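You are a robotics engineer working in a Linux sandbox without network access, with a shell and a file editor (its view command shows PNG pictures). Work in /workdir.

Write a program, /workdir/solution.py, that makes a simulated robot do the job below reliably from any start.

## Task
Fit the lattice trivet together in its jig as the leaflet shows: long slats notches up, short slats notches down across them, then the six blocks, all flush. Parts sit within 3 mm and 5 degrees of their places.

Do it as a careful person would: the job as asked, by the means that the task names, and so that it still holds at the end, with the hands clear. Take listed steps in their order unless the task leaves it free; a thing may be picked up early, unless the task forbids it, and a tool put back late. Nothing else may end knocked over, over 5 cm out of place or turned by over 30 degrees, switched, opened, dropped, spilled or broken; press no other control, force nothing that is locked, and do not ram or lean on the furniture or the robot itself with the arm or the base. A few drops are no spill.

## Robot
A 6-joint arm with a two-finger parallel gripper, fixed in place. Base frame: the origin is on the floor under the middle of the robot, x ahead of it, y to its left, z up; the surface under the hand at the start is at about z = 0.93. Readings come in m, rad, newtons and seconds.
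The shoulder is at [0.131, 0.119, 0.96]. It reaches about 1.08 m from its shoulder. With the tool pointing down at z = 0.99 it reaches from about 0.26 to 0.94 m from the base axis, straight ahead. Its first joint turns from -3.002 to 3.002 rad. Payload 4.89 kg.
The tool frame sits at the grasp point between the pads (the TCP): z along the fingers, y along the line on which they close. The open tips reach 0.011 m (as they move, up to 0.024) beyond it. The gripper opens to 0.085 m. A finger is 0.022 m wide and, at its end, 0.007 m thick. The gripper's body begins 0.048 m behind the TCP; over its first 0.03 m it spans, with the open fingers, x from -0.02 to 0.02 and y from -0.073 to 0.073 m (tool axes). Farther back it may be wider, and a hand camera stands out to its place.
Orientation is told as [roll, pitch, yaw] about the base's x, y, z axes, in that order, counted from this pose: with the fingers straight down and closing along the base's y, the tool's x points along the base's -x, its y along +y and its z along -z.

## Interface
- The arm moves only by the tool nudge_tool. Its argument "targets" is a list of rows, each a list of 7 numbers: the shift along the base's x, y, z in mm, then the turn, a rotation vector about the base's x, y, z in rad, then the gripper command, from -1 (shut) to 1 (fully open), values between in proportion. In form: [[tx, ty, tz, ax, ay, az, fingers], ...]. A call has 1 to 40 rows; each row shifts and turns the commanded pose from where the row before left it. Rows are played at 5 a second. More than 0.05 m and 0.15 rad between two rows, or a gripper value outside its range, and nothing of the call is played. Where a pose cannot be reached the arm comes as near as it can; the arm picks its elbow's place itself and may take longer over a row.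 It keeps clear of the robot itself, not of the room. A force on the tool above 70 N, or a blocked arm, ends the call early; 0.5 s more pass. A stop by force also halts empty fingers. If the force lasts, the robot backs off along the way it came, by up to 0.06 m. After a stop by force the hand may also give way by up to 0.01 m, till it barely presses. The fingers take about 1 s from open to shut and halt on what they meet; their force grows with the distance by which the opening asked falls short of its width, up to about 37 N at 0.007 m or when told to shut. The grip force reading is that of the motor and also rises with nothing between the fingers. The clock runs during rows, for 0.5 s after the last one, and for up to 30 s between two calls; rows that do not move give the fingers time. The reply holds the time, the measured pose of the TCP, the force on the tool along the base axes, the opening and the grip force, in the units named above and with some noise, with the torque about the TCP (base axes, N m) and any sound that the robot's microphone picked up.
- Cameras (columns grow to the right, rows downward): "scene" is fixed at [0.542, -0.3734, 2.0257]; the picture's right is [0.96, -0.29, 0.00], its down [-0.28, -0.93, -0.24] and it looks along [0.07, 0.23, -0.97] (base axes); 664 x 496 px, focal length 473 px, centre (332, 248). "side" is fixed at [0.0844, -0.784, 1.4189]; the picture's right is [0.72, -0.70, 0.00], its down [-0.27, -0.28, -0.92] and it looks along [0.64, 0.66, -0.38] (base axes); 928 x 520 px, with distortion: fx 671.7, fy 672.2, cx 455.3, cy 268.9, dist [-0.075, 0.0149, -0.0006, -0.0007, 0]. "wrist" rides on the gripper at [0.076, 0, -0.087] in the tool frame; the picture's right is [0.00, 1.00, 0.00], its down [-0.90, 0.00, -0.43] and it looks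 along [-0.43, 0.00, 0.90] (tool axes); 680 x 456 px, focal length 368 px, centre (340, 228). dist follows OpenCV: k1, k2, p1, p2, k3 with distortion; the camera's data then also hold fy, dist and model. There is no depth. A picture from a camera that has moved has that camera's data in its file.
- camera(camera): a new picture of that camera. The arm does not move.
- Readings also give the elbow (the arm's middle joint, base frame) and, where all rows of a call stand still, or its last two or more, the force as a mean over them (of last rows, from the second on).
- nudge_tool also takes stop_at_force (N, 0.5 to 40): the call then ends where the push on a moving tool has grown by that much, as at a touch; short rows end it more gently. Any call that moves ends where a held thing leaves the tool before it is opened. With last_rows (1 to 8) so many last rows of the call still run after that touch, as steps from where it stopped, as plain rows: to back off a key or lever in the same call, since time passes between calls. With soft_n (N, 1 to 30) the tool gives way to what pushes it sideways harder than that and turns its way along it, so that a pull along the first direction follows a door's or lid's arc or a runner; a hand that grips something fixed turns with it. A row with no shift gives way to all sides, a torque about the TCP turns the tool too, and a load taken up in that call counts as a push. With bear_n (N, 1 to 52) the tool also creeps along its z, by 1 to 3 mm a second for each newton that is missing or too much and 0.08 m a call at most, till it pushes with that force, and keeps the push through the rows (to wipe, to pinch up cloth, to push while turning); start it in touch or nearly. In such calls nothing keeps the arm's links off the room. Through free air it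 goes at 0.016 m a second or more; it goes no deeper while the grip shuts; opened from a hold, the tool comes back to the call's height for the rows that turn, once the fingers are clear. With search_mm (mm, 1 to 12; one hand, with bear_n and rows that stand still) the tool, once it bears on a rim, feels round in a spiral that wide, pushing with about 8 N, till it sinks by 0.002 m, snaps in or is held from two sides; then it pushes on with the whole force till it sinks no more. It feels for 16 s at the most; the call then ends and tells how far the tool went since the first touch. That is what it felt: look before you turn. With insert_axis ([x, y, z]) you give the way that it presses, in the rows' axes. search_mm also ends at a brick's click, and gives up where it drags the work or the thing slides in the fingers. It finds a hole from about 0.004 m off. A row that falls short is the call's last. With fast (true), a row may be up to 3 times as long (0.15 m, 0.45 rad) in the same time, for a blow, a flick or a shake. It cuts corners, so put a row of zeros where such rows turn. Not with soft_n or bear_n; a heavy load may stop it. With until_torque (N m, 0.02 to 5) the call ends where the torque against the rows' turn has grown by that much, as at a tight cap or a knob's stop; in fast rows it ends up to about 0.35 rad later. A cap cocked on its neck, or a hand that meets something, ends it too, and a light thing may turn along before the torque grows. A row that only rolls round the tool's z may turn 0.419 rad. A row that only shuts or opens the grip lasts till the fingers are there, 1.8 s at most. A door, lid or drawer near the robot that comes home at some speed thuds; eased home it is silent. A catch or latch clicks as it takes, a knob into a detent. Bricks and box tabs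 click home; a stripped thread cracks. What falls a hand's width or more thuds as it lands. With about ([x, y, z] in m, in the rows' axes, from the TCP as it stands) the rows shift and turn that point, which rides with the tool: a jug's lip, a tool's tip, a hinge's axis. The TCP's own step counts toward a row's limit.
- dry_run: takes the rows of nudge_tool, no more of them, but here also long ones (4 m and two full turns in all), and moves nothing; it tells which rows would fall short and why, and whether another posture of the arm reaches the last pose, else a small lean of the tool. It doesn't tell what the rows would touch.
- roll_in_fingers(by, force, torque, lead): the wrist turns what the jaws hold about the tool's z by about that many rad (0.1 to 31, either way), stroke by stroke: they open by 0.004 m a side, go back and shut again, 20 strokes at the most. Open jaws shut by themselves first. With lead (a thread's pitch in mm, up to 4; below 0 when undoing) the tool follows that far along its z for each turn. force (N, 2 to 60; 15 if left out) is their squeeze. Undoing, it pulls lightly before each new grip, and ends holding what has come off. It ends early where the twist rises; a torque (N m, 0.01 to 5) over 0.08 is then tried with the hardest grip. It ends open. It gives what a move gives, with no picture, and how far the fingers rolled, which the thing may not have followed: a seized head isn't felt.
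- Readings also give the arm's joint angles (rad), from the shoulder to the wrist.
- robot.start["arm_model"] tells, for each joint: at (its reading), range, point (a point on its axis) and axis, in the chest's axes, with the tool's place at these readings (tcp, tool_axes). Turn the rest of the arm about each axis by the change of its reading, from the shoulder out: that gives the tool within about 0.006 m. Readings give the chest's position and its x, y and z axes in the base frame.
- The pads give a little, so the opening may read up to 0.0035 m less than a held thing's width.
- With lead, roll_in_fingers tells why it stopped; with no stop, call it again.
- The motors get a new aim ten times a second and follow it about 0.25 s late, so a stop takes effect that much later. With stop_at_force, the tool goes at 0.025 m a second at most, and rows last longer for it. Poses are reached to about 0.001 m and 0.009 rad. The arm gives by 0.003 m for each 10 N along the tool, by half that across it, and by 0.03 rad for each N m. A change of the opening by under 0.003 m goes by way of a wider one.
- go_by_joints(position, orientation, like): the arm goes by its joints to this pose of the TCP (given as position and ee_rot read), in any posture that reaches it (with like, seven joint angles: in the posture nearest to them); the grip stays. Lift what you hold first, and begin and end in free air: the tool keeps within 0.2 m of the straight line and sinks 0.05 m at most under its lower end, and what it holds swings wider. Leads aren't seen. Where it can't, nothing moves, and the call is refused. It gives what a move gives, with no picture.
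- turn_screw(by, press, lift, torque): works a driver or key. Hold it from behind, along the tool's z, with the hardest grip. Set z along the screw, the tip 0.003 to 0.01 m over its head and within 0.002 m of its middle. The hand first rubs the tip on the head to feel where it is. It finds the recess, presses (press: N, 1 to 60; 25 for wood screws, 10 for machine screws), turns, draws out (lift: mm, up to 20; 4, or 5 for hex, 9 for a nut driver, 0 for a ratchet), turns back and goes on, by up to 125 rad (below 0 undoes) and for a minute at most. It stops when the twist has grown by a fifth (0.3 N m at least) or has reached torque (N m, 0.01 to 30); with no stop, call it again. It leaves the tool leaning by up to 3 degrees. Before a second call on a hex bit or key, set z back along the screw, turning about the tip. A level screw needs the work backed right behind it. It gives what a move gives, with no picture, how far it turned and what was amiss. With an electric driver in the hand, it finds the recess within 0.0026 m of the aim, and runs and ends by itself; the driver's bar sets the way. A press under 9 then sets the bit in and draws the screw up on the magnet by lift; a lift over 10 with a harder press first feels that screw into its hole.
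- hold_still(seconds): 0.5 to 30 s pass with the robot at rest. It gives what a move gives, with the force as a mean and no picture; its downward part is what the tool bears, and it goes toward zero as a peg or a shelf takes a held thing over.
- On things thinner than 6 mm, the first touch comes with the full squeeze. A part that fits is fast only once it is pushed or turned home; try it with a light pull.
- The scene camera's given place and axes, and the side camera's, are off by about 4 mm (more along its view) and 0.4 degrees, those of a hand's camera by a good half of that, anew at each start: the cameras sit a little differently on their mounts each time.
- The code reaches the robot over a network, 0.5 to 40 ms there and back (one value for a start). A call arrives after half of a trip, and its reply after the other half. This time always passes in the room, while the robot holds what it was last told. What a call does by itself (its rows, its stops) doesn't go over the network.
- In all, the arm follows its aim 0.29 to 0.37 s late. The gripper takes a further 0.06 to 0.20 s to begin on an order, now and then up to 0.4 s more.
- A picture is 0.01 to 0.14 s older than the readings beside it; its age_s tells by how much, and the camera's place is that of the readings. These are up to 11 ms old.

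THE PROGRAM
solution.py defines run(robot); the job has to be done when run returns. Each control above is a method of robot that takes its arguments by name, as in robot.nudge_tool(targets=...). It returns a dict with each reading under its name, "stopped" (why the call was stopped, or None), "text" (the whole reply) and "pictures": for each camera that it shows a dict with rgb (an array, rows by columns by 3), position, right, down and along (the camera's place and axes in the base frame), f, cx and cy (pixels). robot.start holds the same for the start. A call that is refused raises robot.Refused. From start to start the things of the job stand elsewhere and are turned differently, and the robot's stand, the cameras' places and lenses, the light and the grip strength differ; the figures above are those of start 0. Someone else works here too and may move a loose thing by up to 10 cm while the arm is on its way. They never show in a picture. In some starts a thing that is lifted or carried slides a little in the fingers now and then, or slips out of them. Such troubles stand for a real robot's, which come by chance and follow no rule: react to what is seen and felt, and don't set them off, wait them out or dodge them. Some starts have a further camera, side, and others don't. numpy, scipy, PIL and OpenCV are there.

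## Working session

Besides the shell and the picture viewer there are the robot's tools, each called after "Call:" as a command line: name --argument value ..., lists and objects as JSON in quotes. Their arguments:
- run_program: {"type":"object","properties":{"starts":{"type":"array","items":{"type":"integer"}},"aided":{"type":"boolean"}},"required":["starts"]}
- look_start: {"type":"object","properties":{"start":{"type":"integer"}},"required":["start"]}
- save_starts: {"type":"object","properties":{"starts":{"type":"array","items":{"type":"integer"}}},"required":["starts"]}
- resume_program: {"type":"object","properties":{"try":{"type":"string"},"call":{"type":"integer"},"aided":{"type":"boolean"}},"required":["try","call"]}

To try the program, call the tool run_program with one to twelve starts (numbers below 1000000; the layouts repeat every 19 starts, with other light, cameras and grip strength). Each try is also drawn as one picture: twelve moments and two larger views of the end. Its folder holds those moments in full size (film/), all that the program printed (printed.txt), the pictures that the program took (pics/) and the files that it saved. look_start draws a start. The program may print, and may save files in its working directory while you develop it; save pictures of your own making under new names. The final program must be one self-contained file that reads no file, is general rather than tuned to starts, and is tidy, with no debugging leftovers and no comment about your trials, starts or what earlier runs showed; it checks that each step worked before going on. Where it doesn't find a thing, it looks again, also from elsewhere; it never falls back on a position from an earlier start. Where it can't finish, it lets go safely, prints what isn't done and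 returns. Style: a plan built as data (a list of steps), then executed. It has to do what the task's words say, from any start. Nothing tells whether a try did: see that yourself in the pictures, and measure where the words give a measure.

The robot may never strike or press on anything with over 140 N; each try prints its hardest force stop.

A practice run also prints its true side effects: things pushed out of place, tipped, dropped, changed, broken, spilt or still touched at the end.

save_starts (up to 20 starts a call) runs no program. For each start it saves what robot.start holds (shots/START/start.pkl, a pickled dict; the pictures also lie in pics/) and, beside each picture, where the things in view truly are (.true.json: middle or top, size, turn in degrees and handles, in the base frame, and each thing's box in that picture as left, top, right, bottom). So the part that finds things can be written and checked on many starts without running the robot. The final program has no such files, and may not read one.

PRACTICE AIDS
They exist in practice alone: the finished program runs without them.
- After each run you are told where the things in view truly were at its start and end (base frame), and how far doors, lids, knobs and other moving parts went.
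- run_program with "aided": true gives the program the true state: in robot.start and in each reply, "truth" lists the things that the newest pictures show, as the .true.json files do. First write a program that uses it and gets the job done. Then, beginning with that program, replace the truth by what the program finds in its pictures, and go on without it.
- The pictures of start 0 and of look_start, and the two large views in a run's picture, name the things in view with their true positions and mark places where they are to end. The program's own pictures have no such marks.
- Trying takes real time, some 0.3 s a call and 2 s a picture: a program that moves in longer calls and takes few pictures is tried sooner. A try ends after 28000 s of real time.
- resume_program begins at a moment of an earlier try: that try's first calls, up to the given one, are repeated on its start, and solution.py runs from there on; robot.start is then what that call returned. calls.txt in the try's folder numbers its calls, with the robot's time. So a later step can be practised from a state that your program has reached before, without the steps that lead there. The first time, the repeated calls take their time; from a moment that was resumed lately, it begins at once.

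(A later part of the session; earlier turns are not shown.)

Call:
run_program --starts '[3,4,8,12,17,0]'

```text
start 3: the program ran to its end; ended at 905 s after 454 calls; force stops 0; side effects: none; picture: runs/013_start3/film.png
truly, at the start (base frame, m): trivet jig middle [0.574, -0.071, 0.957], turned -8.0 degrees; long walnut slat middle [0.74, 0.095, 0.951], turned 0.0 degrees; long maple slat middle [0.74, 0.14, 0.951], turned 0.0 degrees; long maple slat middle [0.649, 0.249, 0.951], turned -177.0 degrees; long walnut slat middle [0.729, 0.192, 0.951], turned 13.0 degrees; short walnut slat middle [0.573, -0.284, 0.951], turned 12.0 degrees; short maple slat middle [0.545, -0.399, 0.949], turned 10.0 degrees; short maple slat middle [0.75, -0.32, 0.951], turned 0.0 degrees; short maple slat middle [0.827, -0.376, 0.951], turned -172.0 degrees; short walnut slat middle [0.799, -0.163, 0.951], turned -11.0 degrees; padauk inlay block middle [0.588, 0.135, 0.951], turned -117.0 degrees; padauk inlay block middle [0.517, 0.196, 0.94], turned 112.0 degrees; padauk inlay block middle [0.721, -0.232, 0.951], turned -61.0 degrees; padauk inlay block middle [0.74, -0.47, 0.94], turned -22.0 degrees; walnut inlay block middle [0.527, 0.132, 0.94], turned -85.0 degrees; walnut inlay block middle [0.742, -0.079, 0.951], turned 110.0 degrees
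truly, at the end (base frame, m): trivet jig middle [0.574, -0.071, 0.957], turned -8.0 degrees; long walnut slat middle [0.608, -0.07, 0.976], turned 4.0 degrees; long maple slat middle [0.74, 0.14, 0.951], turned 0.0 degrees; long maple slat middle [0.649, 0.249, 0.951], turned -177.0 degrees; long walnut slat middle [0.582, -0.011, 0.975], turned -8.0 degrees; short walnut slat middle [0.573, -0.284, 0.951], turned 12.0 degrees; short maple slat middle [0.545, -0.399, 0.949], turned 10.0 degrees; short maple slat middle [0.75, -0.32, 0.951], turned 0.0 degrees; short maple slat middle [0.827, -0.376, 0.951], turned -172.0 degrees; short walnut slat middle [0.809, 0.018, 1.021], turned 91.0 degrees; padauk inlay block middle [0.588, 0.135, 0.951], turned -117.0 degrees; padauk inlay block middle [0.517, 0.196, 0.94], turned 112.0 degrees; padauk inlay block middle [0.721, -0.232, 0.951], turned -61.0 degrees; padauk inlay block middle [0.74, -0.47, 0.94], turned -22.0 degrees; walnut inlay block middle [0.527, 0.132, 0.94], turned -85.0 degrees; walnut inlay block middle [0.742, -0.079, 0.951], turned 110.0 degrees
walnut long slat at (0, -60): dropped on purpose
walnut long slat at (0, 60): dropped on purpose
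walnut long slat at (0, 60): the part is no longer where it was seen
walnut long slat at (0, 60): the part is no longer where it was seen
walnut long slat at (0, 60): the part is no longer where it was seen
walnut long slat at (0, 60): the part is no longer where it was seen
walnut long slat at (0, 60): the part was not found
walnut long slat at (0, 60): the part was not found
Not done: walnut long slat at (0, 60); maple long slat at (0, -20); maple long slat at (0, 20); walnut short slat at (-80, 0); wal

start 4: the program ran to its end; ended at 3369 s after 1866 calls; force stops 0; side effects: none; picture: runs/013_start4/film.png
truly, at the start (base frame, m): trivet jig middle [0.73, -0.07, 0.957], turned -90.0 degrees; long walnut slat middle [0.74, 0.095, 0.951], turned 0.0 degrees; long maple slat middle [0.74, 0.14, 0.951], turned 0.0 degrees; long maple slat middle [0.744, 0.297, 0.951], turned -124.0 degrees; long walnut slat middle [0.74, 0.185, 0.951], turned 0.0 degrees; short walnut slat middle [0.75, -0.275, 0.951], turned 0.0 degrees; short maple slat middle [0.516, -0.282, 0.94], turned 80.0 degrees; short maple slat middle [0.69, -0.475, 0.94], turned 177.0 degrees; short maple slat middle [0.795, -0.415, 0.951], turned -178.0 degrees; short walnut slat middle [0.75, -0.365, 0.951], turned 0.0 degrees; padauk inlay block middle [0.506, 0.045, 0.94], turned 112.0 degrees; padauk inlay block middle [0.549, 0.186, 0.947], turned 125.0 degrees; padauk inlay block middle [0.636, -0.429, 0.951], turned 147.0 degrees; padauk inlay block middle [0.6, -0.306, 0.951], turned 155.0 degrees; walnut inlay block middle [0.517, -0.108, 0.94], turned 57.0 degrees; walnut inlay block middle [0.532, -0.158, 0.94], turned -34.0 degrees
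truly, at the end (base frame, m): trivet jig middle [0.733, -0.071, 0.957], turned -89.0 degrees; long walnut slat middle [0.673, -0.072, 0.975], turned 91.0 degrees; long maple slat middle [0.713, -0.071, 0.975], turned -89.0 degrees; long maple slat middle [0.753, -0.071, 0.975], turned 91.0 degrees; long walnut slat middle [0.793, -0.07, 0.975], turned -89.0 degrees; short walnut slat middle [0.734, -0.154, 0.981], turned 1.0 degrees; short maple slat middle [0.516, -0.282, 0.94], turned 80.0 degrees; short maple slat middle [0.69, -0.475, 0.94], turned 177.0 degrees; short maple slat middle [0.796, -0.415, 0.951], turned -178.0 degrees; short walnut slat middle [0.719, -0.31, 0.951], turned -30.0 degrees; padauk inlay block middle [0.506, 0.045, 0.94], turned 112.0 degrees; padauk inlay block middle [0.544, 0.186, 0.945], turned 120.0 degrees; padauk inlay block middle [0.637, -0.429, 0.951], turned 147.0 degrees; padauk inlay block middle [0.601, -0.306, 0.951], turned 155.0 degrees; walnut inlay block middle [0.517, -0.108, 0.94], turned 57.0 degrees; walnut inlay block middle [0.532, -0.158, 0.94], turned -34.0 degrees
walnut long slat at (0, -60): dropped on purpose
walnut long slat at (0, -60): the part did not go into its seat
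walnut long slat at (0, -60): the part did not go into its seat
walnut long slat at (0, -60): the part did not go into its seat
walnut long slat at (0, 60): dropped on purpose
maple long slat at (0, -20): dropped on purpose
walnut short slat at (-80, 0): dropped on purpose
walnut short slat at (-80, 0): the part did not go into its seat
walnut short slat at (-80, 0): the part did not go into its seat
walnut short slat at (-80, 0): the part did not go into its seat
walnut short slat at (-80, 0): the part did not go into its seat
walnut short slat at (-80, 0): the part met something on its way down
walnut short slat at (-80, 0): the part did not go into its seat
walnut short slat at (-80, 0): the part did not go into its seat
walnut short slat at (-80, 0): the part did not go into its seat
Not done: walnut short slat at (-80, 0); walnut short slat at (80, 0); maple short slat at (-40, 0); maple short slat at (40, 0);

start 8: the program ran to its end; ended at 1876 s after 966 calls; force stops 12, the hardest at 75 N; side effects: none; picture: runs/013_start8/film.png
truly, at the start (base frame, m): trivet jig middle [0.73, -0.02, 0.957], turned -90.0 degrees; long walnut slat middle [0.519, 0.186, 0.947], turned -145.0 degrees; long maple slat middle [0.74, 0.19, 0.951], turned 0.0 degrees; long maple slat middle [0.717, 0.327, 0.951], turned -11.0 degrees; long walnut slat middle [0.74, 0.235, 0.951], turned 0.0 degrees; short walnut slat middle [0.75, -0.225, 0.951], turned 0.0 degrees; short maple slat middle [0.738, -0.178, 0.951], turned 173.0 degrees; short maple slat middle [0.504, -0.231, 0.946], turned -156.0 degrees; short maple slat middle [0.75, -0.36, 0.951], turned 0.0 degrees; short walnut slat middle [0.759, -0.442, 0.946], turned -134.0 degrees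; padauk inlay block middle [0.551, 0.071, 0.947], turned 45.0 degrees; padauk inlay block middle [0.541, -0.008, 0.945], turned 150.0 degrees; padauk inlay block middle [0.584, -0.369, 0.951], turned -144.0 degrees; padauk inlay block middle [0.788, -0.327, 0.951], turned 177.0 degrees; walnut inlay block middle [0.502, 0.068, 0.94], turned 90.0 degrees; walnut inlay block middle [0.612, -0.276, 0.951], turned -169.0 degrees
truly, at the end (base frame, m): trivet jig middle [0.731, -0.018, 0.957], turned -90.0 degrees; long walnut slat middle [0.671, -0.018, 0.975], turned -90.0 degrees; long maple slat middle [0.769, -0.007, 0.975], turned 91.0 degrees; long maple slat middle [0.75, -0.018, 0.975], turned -90.0 degrees; long walnut slat middle [0.791, -0.018, 0.975], turned -90.0 degrees; short walnut slat middle [0.75, -0.225, 0.951], turned 0.0 degrees; short maple slat middle [0.738, -0.178, 0.951], turned 173.0 degrees; short maple slat middle [0.504, -0.231, 0.946], turned -156.0 degrees; short maple slat middle [0.75, -0.36, 0.951], turned 0.0 degrees; short walnut slat middle [0.759, -0.443, 0.946], turned -134.0 degrees; padauk inlay block middle [0.531, 0.06, 0.94], turned 19.0 degrees; padauk inlay block middle [0.536, -0.007, 0.94], turned 151.0 degrees; padauk inlay block middle [0.584, -0.369, 0.951], turned -144.0 degrees; padauk inlay block middle [0.788, -0.327, 0.951], turned 177.0 degrees; walnut inlay block middle [0.499, 0.068, 0.94], turned 90.0 degrees; walnut inlay block middle [0.612, -0.276, 0.951], turned -169.0 degrees
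walnut long slat at (0, -60): dropped on purpose
walnut long slat at (0, 60): dropped on purpose
walnut long slat at (0, 60): the arm was stopped on its way: stopped in row 22: the held thing left the tool; the commanded pose i
maple long slat at (0, -20): dropped on purpose
maple long slat at (0, -20): the part is not flush in its seat
maple long slat at (0, -20): the part is not flush in its seat
maple long slat at (0, -20): the part is no longer where it was seen
maple long slat at (0, -20): the part was not found
maple long slat at (0, -20): the part is no longer where it was seen
maple long slat at (0, -20): the part was not found
maple long slat at (0, -20): the part was not found
Not done: maple long slat at (0, -20); maple long slat at (0, 20); walnut short slat at (-80, 0); walnut short slat at (80, 0); ma

start 12: the program ran to its end; ended at 1612 s after 871 calls; force stops 0; side effects: none; picture: runs/013_start12/film.png
truly, at the start (base frame, m): trivet jig middle [0.78, 0.03, 0.957], turned -90.0 degrees; long walnut slat middle [0.79, 0.195, 0.951], turned 0.0 degrees; long maple slat middle [0.638, 0.045, 0.951], turned 80.0 degrees; long maple slat middle [0.581, 0.374, 0.949], turned 12.0 degrees; long walnut slat middle [0.841, 0.301, 0.951], turned 50.0 degrees; short walnut slat middle [0.758, -0.167, 0.951], turned -178.0 degrees; short maple slat middle [0.557, -0.193, 0.946], turned 140.0 degrees; short maple slat middle [0.729, -0.382, 0.946], turned -148.0 degrees; short maple slat middle [0.8, -0.31, 0.951], turned 0.0 degrees; short walnut slat middle [0.8, -0.265, 0.951], turned 0.0 degrees; padauk inlay block middle [0.592, 0.221, 0.945], turned 154.0 degrees; padauk inlay block middle [0.566, 0.118, 0.94], turned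 25.0 degrees; padauk inlay block middle [0.666, -0.278, 0.951], turned -96.0 degrees; padauk inlay block middle [0.779, -0.21, 0.951], turned -76.0 degrees; walnut inlay block middle [0.547, 0.275, 0.94], turned -63.0 degrees; walnut inlay block middle [0.724, -0.118, 0.951], turned -161.0 degrees
truly, at the end (base frame, m): trivet jig middle [0.783, 0.031, 0.957], turned -90.0 degrees; long walnut slat middle [0.821, 0.082, 0.976], turned -60.0 degrees; long maple slat middle [0.638, 0.045, 0.951], turned 80.0 degrees; long maple slat middle [0.58, 0.374, 0.948], turned 12.0 degrees; long walnut slat middle [0.499, 0.001, 0.94], turned -39.0 degrees; short walnut slat middle [0.758, -0.167, 0.951], turned -178.0 degrees; short maple slat middle [0.556, -0.192, 0.946], turned 141.0 degrees; short maple slat middle [0.73, -0.383, 0.946], turned -149.0 degrees; short maple slat middle [0.8, -0.31, 0.951], turned 0.0 degrees; short walnut slat middle [0.8, -0.265, 0.951], turned 0.0 degrees; padauk inlay block middle [0.589, 0.221, 0.94], turned 157.0 degrees; padauk inlay block middle [0.566, 0.118, 0.94], turned 25.0 degrees; padauk inlay block middle [0.666, -0.278, 0.951], turned -96.0 degrees; padauk inlay block middle [0.779, -0.21, 0.951], turned -76.0 degrees; walnut inlay block middle [0.547, 0.275, 0.94], turned -63.0 degrees; walnut inlay block middle [0.724, -0.118, 0.951], turned -161.0 degrees
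walnut long slat at (0, -60): dropped on purpose
walnut long slat at (0, -60): the part did not go into its seat
walnut long slat at (0, -60): the part did not go into its seat
walnut long slat at (0, -60): the part did not go into its seat
walnut long slat at (0, -60): the part did not go into its seat
walnut long slat at (0, -60): the part did not go into its seat
walnut long slat at (0, -60): the part was not found
walnut long slat at (0, -60): the part did not go into its seat
Not done: walnut long slat at (0, -60); walnut long slat at (0, 60); maple long slat at (0, -20); maple long slat at (0, 20); waln

start 17: the program ran to its end; ended at 1829 s after 962 calls; force stops 0; side effects: none; picture: runs/013_start17/film.png
truly, at the start (base frame, m): trivet jig middle [0.73, 0.03, 0.957], turned -90.0 degrees; long walnut slat middle [0.6, 0.056, 0.951], turned 84.0 degrees; long maple slat middle [0.78, 0.229, 0.951], turned 3.0 degrees; long maple slat middle [0.677, 0.409, 0.94], turned 0.0 degrees; long walnut slat middle [0.74, 0.285, 0.951], turned 0.0 degrees; short walnut slat middle [0.75, -0.175, 0.951], turned 0.0 degrees; short maple slat middle [0.832, -0.271, 0.951], turned -178.0 degrees; short maple slat middle [0.57, -0.16, 0.951], turned 81.0 degrees; short maple slat middle [0.75, -0.31, 0.951], turned 0.0 degrees; short walnut slat middle [0.584, -0.344, 0.95], turned -32.0 degrees; padauk inlay block middle [0.72, 0.178, 0.951], turned 108.0 degrees; padauk inlay block middle [0.566, 0.188, 0.951], turned -45.0 degrees; padauk inlay block middle [0.514, -0.227, 0.94], turned 61.0 degrees; padauk inlay block middle [0.718, -0.258, 0.951], turned -40.0 degrees; walnut inlay block middle [0.53, -0.007, 0.94], turned -143.0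 degrees; walnut inlay block middle [0.714, -0.393, 0.94], turned -25.0 degrees
truly, at the end (base frame, m): trivet jig middle [0.73, 0.03, 0.957], turned -90.0 degrees; long walnut slat middle [0.67, 0.03, 0.975], turned -90.0 degrees; long maple slat middle [0.71, 0.03, 0.975], turned -90.0 degrees; long maple slat middle [0.75, 0.03, 0.975], turned -90.0 degrees; long walnut slat middle [0.79, 0.03, 0.975], turned -90.0 degrees; short walnut slat middle [0.73, -0.05, 0.975], turned 0.0 degrees; short maple slat middle [0.832, -0.271, 0.951], turned -178.0 degrees; short maple slat middle [0.57, -0.16, 0.951], turned 81.0 degrees; short maple slat middle [0.75, -0.31, 0.951], turned 0.0 degrees; short walnut slat middle [0.718, 0.068, 0.989], turned 0.0 degrees; padauk inlay block middle [0.72, 0.178, 0.951], turned 108.0 degrees; padauk inlay block middle [0.566, 0.188, 0.951], turned -45.0 degrees; padauk inlay block middle [0.514, -0.227, 0.94], turned 61.0 degrees; padauk inlay block middle [0.718, -0.258, 0.951], turned -40.0 degrees; walnut inlay block middle [0.53, -0.007, 0.94], turned -143.0 degrees; walnut inlay block middle [0.714, -0.393, 0.94], turned -25.0 degrees
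walnut long slat at (0, -60): dropped on purpose
walnut long slat at (0, 60): dropped on purpose
walnut long slat at (0, 60): the arm was stopped on its way: stopped in row 8: the held thing left the tool; the commanded pose is
maple long slat at (0, -20): dropped on purpose
maple long slat at (0, -20): the arm was stopped on its way: stopped in row 1: the held thing left the tool; the commanded pose is
walnut short slat at (-80, 0): dropped on purpose
walnut short slat at (80, 0): dropped on purpose
walnut short slat at (80, 0): the part was not found
walnut short slat at (80, 0): the part was not found
walnut short slat at (80, 0): the part was not found
walnut short slat at (80, 0): the part was not found
walnut short slat at (80, 0): the part was not found
walnut short slat at (80, 0): the part was not found
walnut short slat at (80, 0): the part was not found
Not done: walnut short slat at (80, 0); maple short slat at (-40, 0); maple short slat at (40, 0); maple short slat at (0, 0); pad

start 0: the program ran to its end; ended at 842 s after 425 calls; force stops 0; side effects: none; picture: runs/013_start0/film.png
truly, at the start (base frame, m): trivet jig middle [0.87, -0.123, 0.957], turned -170.0 degrees; long walnut slat middle [0.84, 0.045, 0.951], turned 0.0 degrees; long maple slat middle [0.84, 0.09, 0.951], turned 0.0 degrees; long maple slat middle [0.646, 0.209, 0.94], turned -91.0 degrees; long walnut slat middle [0.925, 0.16, 0.951], turned -170.0 degrees; short walnut slat middle [0.621, -0.252, 0.94], turned 83.0 degrees; short maple slat middle [0.892, -0.328, 0.951], turned -169.0 degrees; short maple slat middle [0.749, -0.441, 0.951], turned -91.0 degrees; short maple slat middle [0.839, -0.549, 0.94], turned -140.0 degrees; short walnut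 slat middle [0.666, -0.463, 0.951], turned -95.0 degrees; padauk inlay block middle [0.65, -0.011, 0.947], turned -55.0 degrees; padauk inlay block middle [0.685, -0.133, 0.951], turned -33.0 degrees; padauk inlay block middle [0.633, -0.055, 0.943], turned -93.0 degrees; padauk inlay block middle [0.906, -0.399, 0.951], turned -171.0 degrees; walnut inlay block middle [0.7, 0.045, 0.951], turned -62.0 degrees; walnut inlay block middle [0.678, -0.253, 0.951], turned -34.0 degrees
truly, at the end (base frame, m): trivet jig middle [0.87, -0.123, 0.957], turned -170.0 degrees; long walnut slat middle [0.866, -0.119, 0.983], turned 7.0 degrees; long maple slat middle [0.84, 0.09, 0.951], turned 0.0 degrees; long maple slat middle [0.646, 0.209, 0.94], turned -91.0 degrees; long walnut slat middle [0.88, -0.182, 0.975], turned -170.0 degrees; short walnut slat middle [0.621, -0.252, 0.94], turned 83.0 degrees; short maple slat middle [0.892, -0.328, 0.951], turned -169.0 degrees; short maple slat middle [0.749, -0.441, 0.951], turned -91.0 degrees; short maple slat middle [0.839, -0.549, 0.94], turned -140.0 degrees; short walnut slat middle [0.666, -0.463, 0.951], turned -95.0 degrees; padauk inlay block middle [0.65, -0.011, 0.947], turned -55.0 degrees; padauk inlay block middle [0.685, -0.133, 0.951], turned -33.0 degrees; padauk inlay block middle [0.633, -0.055, 0.943], turned -93.0 degrees; padauk inlay block middle [0.906, -0.399, 0.951], turned -171.0 degrees; walnut inlay block middle [0.7, 0.045, 0.951], turned -62.0 degrees; walnut inlay block middle [0.678, -0.253, 0.951], turned -34.0 degrees
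walnut long slat at (0, -60): dropped on purpose
walnut long slat at (0, 60): the part was not found
walnut long slat at (0, 60): the part was not found
walnut long slat at (0, 60): the part was not found
walnut long slat at (0, 60): the part was not found
walnut long slat at (0, 60): the part was not found
walnut long slat at (0, 60): the part was not found
walnut long slat at (0, 60): the part was not found
walnut long slat at (0, 60): the part was not found
Not done: walnut long slat at (0, 60); maple long slat at (0, -20); maple long slat at (0, 20); walnut short slat at (-80, 0); wal
```

```bash
cd /workdir && ls && wc -l dev/*.py && cat dev/build.sh && cat dev/p1_geometry.py dev/p2_arm.py
```

```text
__pycache__
dev
pics
runs
shots
solution.py
start0
truth_all.txt
view
    31 dev/collect.py
     4 dev/common.py
     6 dev/ed.py
   114 dev/geo0.py
    33 dev/lib.py
    32 dev/motion0.py
   158 dev/p1_geometry.py
   149 dev/p2_arm.py
   261 dev/p3_fit.py
   146 dev/p4_find.py
   209 dev/p5_plan.py
   398 dev/p6_job.py
    20 dev/room.py
    10 dev/sheet.py
    12 dev/t_cal.py
    27 dev/t_col.py
    27 dev/t_dim.py
    30 dev/t_dim2.py
    23 dev/t_find.py
    12 dev/t_fing.py
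    15 dev/t_mat.py
    36 dev/t_plan.py
    21 dev/t_seat.py
    36 dev/x_collect.py
    18 dev/x_drop.py
    61 dev/x_exp1.py
    60 dev/x_log.py
  1949 total
#!/bin/sh
cd /workdir; cat dev/p[0-9]*.py > solution.py
for x in "$@"; do cat dev/x_$x.py >> solution.py; done
python3 -m py_compile solution.py && wc -l solution.py
"""Fits the lattice trivet together in its jig.

Lengths are in mm and poses are 4x4 matrices in the base frame, unless said otherwise.
"""
from collections import Counter, namedtuple
from functools import cached_property, lru_cache
from itertools import chain, product

import cv2
import numpy as np
from scipy.linalg import block_diag
from scipy.spatial.transform import Rotation

X, Y, Z = np.eye(3)
DOWN = np.diag([-1.0, 1.0, -1.0])       # the tool's axes with the fingers straight down
QUARTER = np.pi / 2


# ---------------------------------------------------------------- poses

def turn(vector):
    return cv2.Rodrigues(np.asarray(vector, float))[0]


def turn_of(matrix):
    return Rotation.from_matrix(matrix[:3, :3]).as_rotvec()


def frame(place=(0, 0, 0), axes=np.eye(3)):
    pose = np.eye(4)
    pose[:3, :3], pose[:3, 3] = axes, place
    return pose


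def inverse(pose):
    return frame(-pose[:3, 3] @ pose[:3, :3], pose[:3, :3].T)


def carry(pose, points):
    return points @ pose[:3, :3].T + pose[:3, 3]


def shifted(pose, by):
    return frame(pose[:3, 3] + by, pose[:3, :3])


def stepped(pose, step):
    """The pose shifted by step[:3] and turned about its own origin by step[3:]."""
    return frame(pose[:3, 3] + step[:3], turn(step[3:]) @ pose[:3, :3])


def step_between(start, goal):
    return np.r_[goal[:3, 3] - start[:3, 3], turn_of(goal[:3, :3] @ start[:3, :3].T)]


def unit(vectors):
    return vectors / np.maximum(np.linalg.norm(vectors, axis=-1, keepdims=True), 1e-9)


def heading(vector):
    return np.arctan2(vector[1], vector[0])


def angle_between(a, b):
    return np.arccos(np.clip(unit(a) @ unit(b), -1, 1))


# ---------------------------------------------------------------- shapes

def box_edges(box, bevel=lambda a, b: 0.0):
    """The edges of a box: both ends, the normals of the two faces, and the bevel's size."""
    edges = []
    for along, sides in product(range(3), product((0, 1), repeat=2)):
        start, normals = np.array(box[0], float), []
        for axis, side in zip([k for k in range(3) if k != along], sides):
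            start[axis] = box[side][axis]
            normals.append(np.eye(3)[axis] * (2 * side - 1))
        end = start.copy()
        end[along] = box[1][along]
        edges.append((start, end, *normals, bevel(*normals)))
    return edges


class Shape:
    """A rigid body made of boxes, with points strewn along its edges.

    The points fall into five groups: one for each direction of edge, and one for each end.
    """

    def __init__(self, boxes, edges, spacing):
        self.boxes = np.array(boxes, float)
        self.hull = np.array([self.boxes[:, 0].min(0), self.boxes[:, 1].max(0)])
        self.size = self.hull[1] - self.hull[0]
        self.corners = np.array(list(product(*self.hull.T)))
        rows = []
        for start, end, first, second, bevel in edges:
            length, way = np.linalg.norm(end - start), unit(end - start)
            count = max(2, round((length - 3) / spacing))
            for s in 1.5 + (length - 3) * (np.arange(count) + 0.5) / count:
                rows.append(np.r_[start + s * way, way, first, second, bevel])
        self.points, self.ways, self.first, self.second, self.bevels = np.split(
            np.array(rows), [3, 6, 9, 12], axis=1)
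        self.probes = np.vstack([self.points] + [list(product(*box.T)) for box in self.boxes])
        ends = np.isclose(self.points[:, :1], self.hull[:, 0])
        self.groups = np.where(ends.any(1), 3 + ends.argmax(1), abs(self.ways).argmax(1))


def slat_shape(length, notches, side):
    """A slat along x whose notches open upward (side 1) or downward (side -1)."""
    half, gap, flip = length / 2, 6.55, np.array([1, 1, side])
    outline = [(-half, -10, 0), (half, -10, 0), (half, 10, 0)]
    for x in reversed(notches):
        outline += [(x + gap, 10, 1), (x + gap, 0, 0), (x - gap, 0, 0), (x - gap, 10, 1)]
    outline.append((-half, 10, 0))
    points = [np.array([x, 0.0, z]) for x, z, _ in outline]
    normals = [np.cross(Y, unit(b - a)) for a, b in zip(points, points[1:] + points[:1])]
    edges = []
    for i, point in enumerate(points):
        a, b = point * flip, points[(i + 1) % len(points)] * flip
        edges += [(a + 6 * s * Y, b + 6 * s * Y, normals[i] * flip, s * Y, 0) for s in (-1, 1)]
        edges.append((a - 6 * Y, a + 6 * Y, normals[i - 1] * flip, normals[i] * flip, outline[i][2]))
    cuts = [-half] + [x + s * gap for x in notches for s in (-1, 1)] + [half]
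    boxes = [((-half, -6, -10), (half, 6, 0))]
    boxes += [((a, -6, 0), (b, 6, 10)) for a, b in zip(cuts[::2], cuts[1::2])]
    return Shape(np.sort(np.array(boxes) * flip, axis=1), edges, 2.5)


def jig_shape():
    """The jig, with the origin in the middle of its floor and the long slats' way along x."""
    boxes = [((-118, -98, -JIG_BASE), (118, 98, 0))]
    edges = box_edges(boxes[0], lambda a, b: 1.2)
    cuts = [-90] + [y + s * 6.7 for y in LONG_ROWS for s in (-1, 1)] + [90]
    for side in (-1, 1):
        rail = np.sort([(side * 101, -90, 0), (side * 114, 90, JIG_RAIL)], axis=0)
        boxes.append(rail)
        edges += box_edges(rail)
        for a, b in zip(cuts[::2], cuts[1::2]):
            tooth = np.sort([(side * 89.7, a, 0), (side * 101, b, JIG_RAIL)], axis=0)
            boxes.append(tooth)
            edges += [e for e in box_edges(tooth, lambda m, n: 1.3 * (m[1] != 0 and n[2] > 0))
                      if e[2][0] != side]
    return Shape(boxes, edges, 3.0)


def plain_shape(size, bevel, spacing):
    box = np.outer([-0.5, 0.5], size)
    return Shape([box], box_edges(box, lambda a, b: bevel), spacing)


LONG_ROWS, SHORT_ROWS = (-60, -20, 20, 60), (-80, -40, 0, 40, 80)
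JIG_BASE, JIG_RAIL, PART_HEIGHT, MAT_HEIGHT = 24.2, 7.6, 20.0, 11.0
LONG = slat_shape(200, SHORT_ROWS, 1)
SHORT = slat_shape(160, LONG_ROWS, -1)
BLOCK = plain_shape((27, 27, PART_HEIGHT), 0.9, 2.0)
JIG = jig_shape()
MAT = plain_shape((340, 740, MAT_HEIGHT), 0.0, 12.0)
MAT_FIELD = plain_shape((331, 731, 0.2), 0.0, 12.0)       # the mat's top within its light rim
TABLE = plain_shape((2000, 2000, 40), 0.0, 1000.0)


# ---------------------------------------------------------------- the arm

class Trouble(Exception):
    """A step did not go as it should; the text says what was seen or felt."""


def tool_pose(place, yaw=0.0, lean=(0.0, 0.0)):
    """The tool turned by yaw about the vertical, then leant about the base's x and y."""
    return frame(place, turn([*lean, 0.0]) @ turn(yaw * Z) @ DOWN)


def yaw_and_lean(pose):
    axis = np.cross(-Z, pose[:3, 2])
    lean = unit(axis) * angle_between(-Z, pose[:3, 2])
    return heading(turn(-lean) @ -pose[:3, 0]), lean[:2]


def tip_depth(opening):
    """How far the fingertips reach beyond the TCP; they swing forward as they close."""
    return np.sqrt(57.0 ** 2 - (opening / 2 - 5.5) ** 2) - 32.6


def finger_boxes(opening):
    """Boxes round both pads, their backs and their links, in the tool's frame."""
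    y, z = opening / 2, tip_depth(opening)
    boxes = np.array([((-11, y, z - 38), (11, y + 7, z)),
                      ((-7, y + 7, z - 45), (7, y + 13, z - 7)),
                      ((-14, y + 2, z - 66), (14, y + 18, z - 41)),
                      ((-13, y + 18, z - 66), (13, y + 38, z - 46)),
                      ((-20, 0.7 * y, -78), (20, 75, z - 62))])
    return np.concatenate([boxes, np.sort(boxes * [1, -1, 1], axis=1)])


@lru_cache(maxsize=None)
def hand_shape(opening):
    """The fingers, the gripper's body and the camera."""
    boxes = [*finger_boxes(opening), ((-45, -45, -170), (45, 45, -62)), ((45, -30, -125), (100, 30, -76))]
    return Shape(boxes, [edge for box in boxes for edge in box_edges(box)], 5.0)


class Arm:
    """Moves the hand along straight lines and keeps track of the commanded pose."""

    def __init__(self, robot):
        self.robot, self.reply = robot, robot.start
        self.aim, self.fingers = self.pose, 1.0
        model = robot.start["arm_model"]
        points = 1000 * (np.array(model["point"]) + robot.start["chest position"])
        axes = np.array(model["axis"])
        self.shoulder = points[0]
        self.span = sum(np.linalg.norm(np.cross(points[b] - points[a], axes[1]))
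                        for a, b in ((1, 3), (3, 4)))
        self.sideways = (points[5] - points[0]) @ axes[1]
        self.wrist_link = abs((points[6] - points[5]) @ axes[5])
        self.hand_length = (self.pose[:3, 3] - points[5]) @ self.pose[:3, 2]

    @property
    def pose(self):
        axes = Rotation.from_euler("xyz", self.reply["ee_rot"]).as_matrix() @ DOWN
        return frame(1000 * np.array(self.reply["position"]), axes)

    @property
    def opening(self):
        return 1000 * self.reply["opening"]

    def wrist(self, pose):
        """The middles of the three wrist joints, from the hand back, and the last one's angle."""
        last = pose[:3, 3] - self.hand_length * pose[:3, 2]
        out = last - self.shoulder
        swing = heading(out) - np.arcsin(min(1.0, self.sideways / np.hypot(*out[:2])))
        across = np.array([-np.sin(swing), np.cos(swing), 0.0])
        link = unit(np.cross(pose[:3, 2], across))
        middle = last - self.wrist_link * link
        twist = np.arctan2(link @ pose[:3, 1], -link @ pose[:3, 0])
        return np.array([last, middle, middle - self.sideways * across]), twist

    def spare_reach(self, pose):
        return self.span - 4.0 - np.linalg.norm(self.wrist(pose)[0][2] - self.shoulder)

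    def leant(self, pose, pivot=None, axis=None):
        """The pose leant outward about the pivot, just as far as the arm needs to reach it."""
        pivot = pose[:3, 3] if pivot is None else pivot
        outward = unit(np.cross(pose[:3, 3] - self.shoulder, Z))
        axis = outward if axis is None or abs(axis @ outward) < 0.5 else axis * np.sign(axis @ outward)
        for angle in np.arange(0.0, 0.8, 0.005):
            result = frame(pivot, turn(angle * axis)) @ shifted(pose, -pivot)
            if self.spare_reach(result) >= 0:
                break
        return result

    def line(self, start, goal, step):
        """Poses from start to goal, at most step apart; the yaw never takes the way round the back."""
        a, b = (np.r_[p[:3, 3], np.hstack(yaw_and_lean(p))] for p in (start, goal))
        swing = abs(b[3] - a[3]) + np.linalg.norm(b[4:] - a[4:])
        count = int(max(np.linalg.norm(b[:3] - a[:3]) / step, swing / min(0.12, step / 60))) + 1
        states = [a + (b - a) * k / count for k in range(1, count + 1)]
        return [self.leant(tool_pose(s[:3], s[3], s[4:])) for s in states]

    def play(self, poses, **options):
        """Plays one row for each pose. Returns why the call was stopped, or None."""
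        rows = []
        for pose in poses:
            step = step_between(self.aim, pose)
            pieces = int(max(np.linalg.norm(step[:3]) / 48, np.linalg.norm(step[3:]) / 0.145)) + 1
            rows += [[*map(float, step / pieces), self.fingers]] * pieces
            self.aim = pose
        for first in range(0, len(rows), 40):
            try:
                self.reply = self.robot.nudge_tool(targets=rows[first:first + 40], **options)
            except self.robot.Refused as refusal:
                self.aim = self.pose
                raise Trouble(f"a move was refused: {refusal}")
            if self.reply["stopped"]:
                self.aim = self.pose
                return self.reply["stopped"]
        return None

    @staticmethod
    def check(stopped):
        if stopped:
            raise Trouble("the arm was stopped on its way: " + stopped)

    def go(self, *goals, step=35.0):
        """Goes through the goals in free air and comes to rest at the last."""
        poses = [self.aim]
        for goal in goals:
            poses += self.line(poses[-1], goal, step)
        self.check(self.play(poses[1:] + poses[-1:] * 2))

    def settle(self, goal, lever=15.0):
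        """Goes slowly to a goal close by and corrects what the readings show to be left."""
        self.go(goal, step=3.0)
        for _ in range(5):
            error = step_between(self.pose, goal)
            if np.hypot(*error[:2]) < 0.55 and abs(error[2]) < 1.2 and abs(error[5]) * lever < 0.45:
                break
            self.check(self.play([stepped(self.aim, 0.7 * error)] * 4))

    def feel(self, shift, force, step=1.2):
        """Moves slowly by the shift, or until it meets that force. Returns whether it met it."""
        count = int(np.linalg.norm(shift) / step) + 1
        poses = [shifted(self.aim, shift * min(k / count, 1)) for k in range(1, count + 3)]
        return self.play(poses, stop_at_force=force) is not None

    def set_opening(self, width):
        self.fingers = float(np.clip(width / 42.5 - 1, -1, 1))
        self.play([self.aim] * 3)
```

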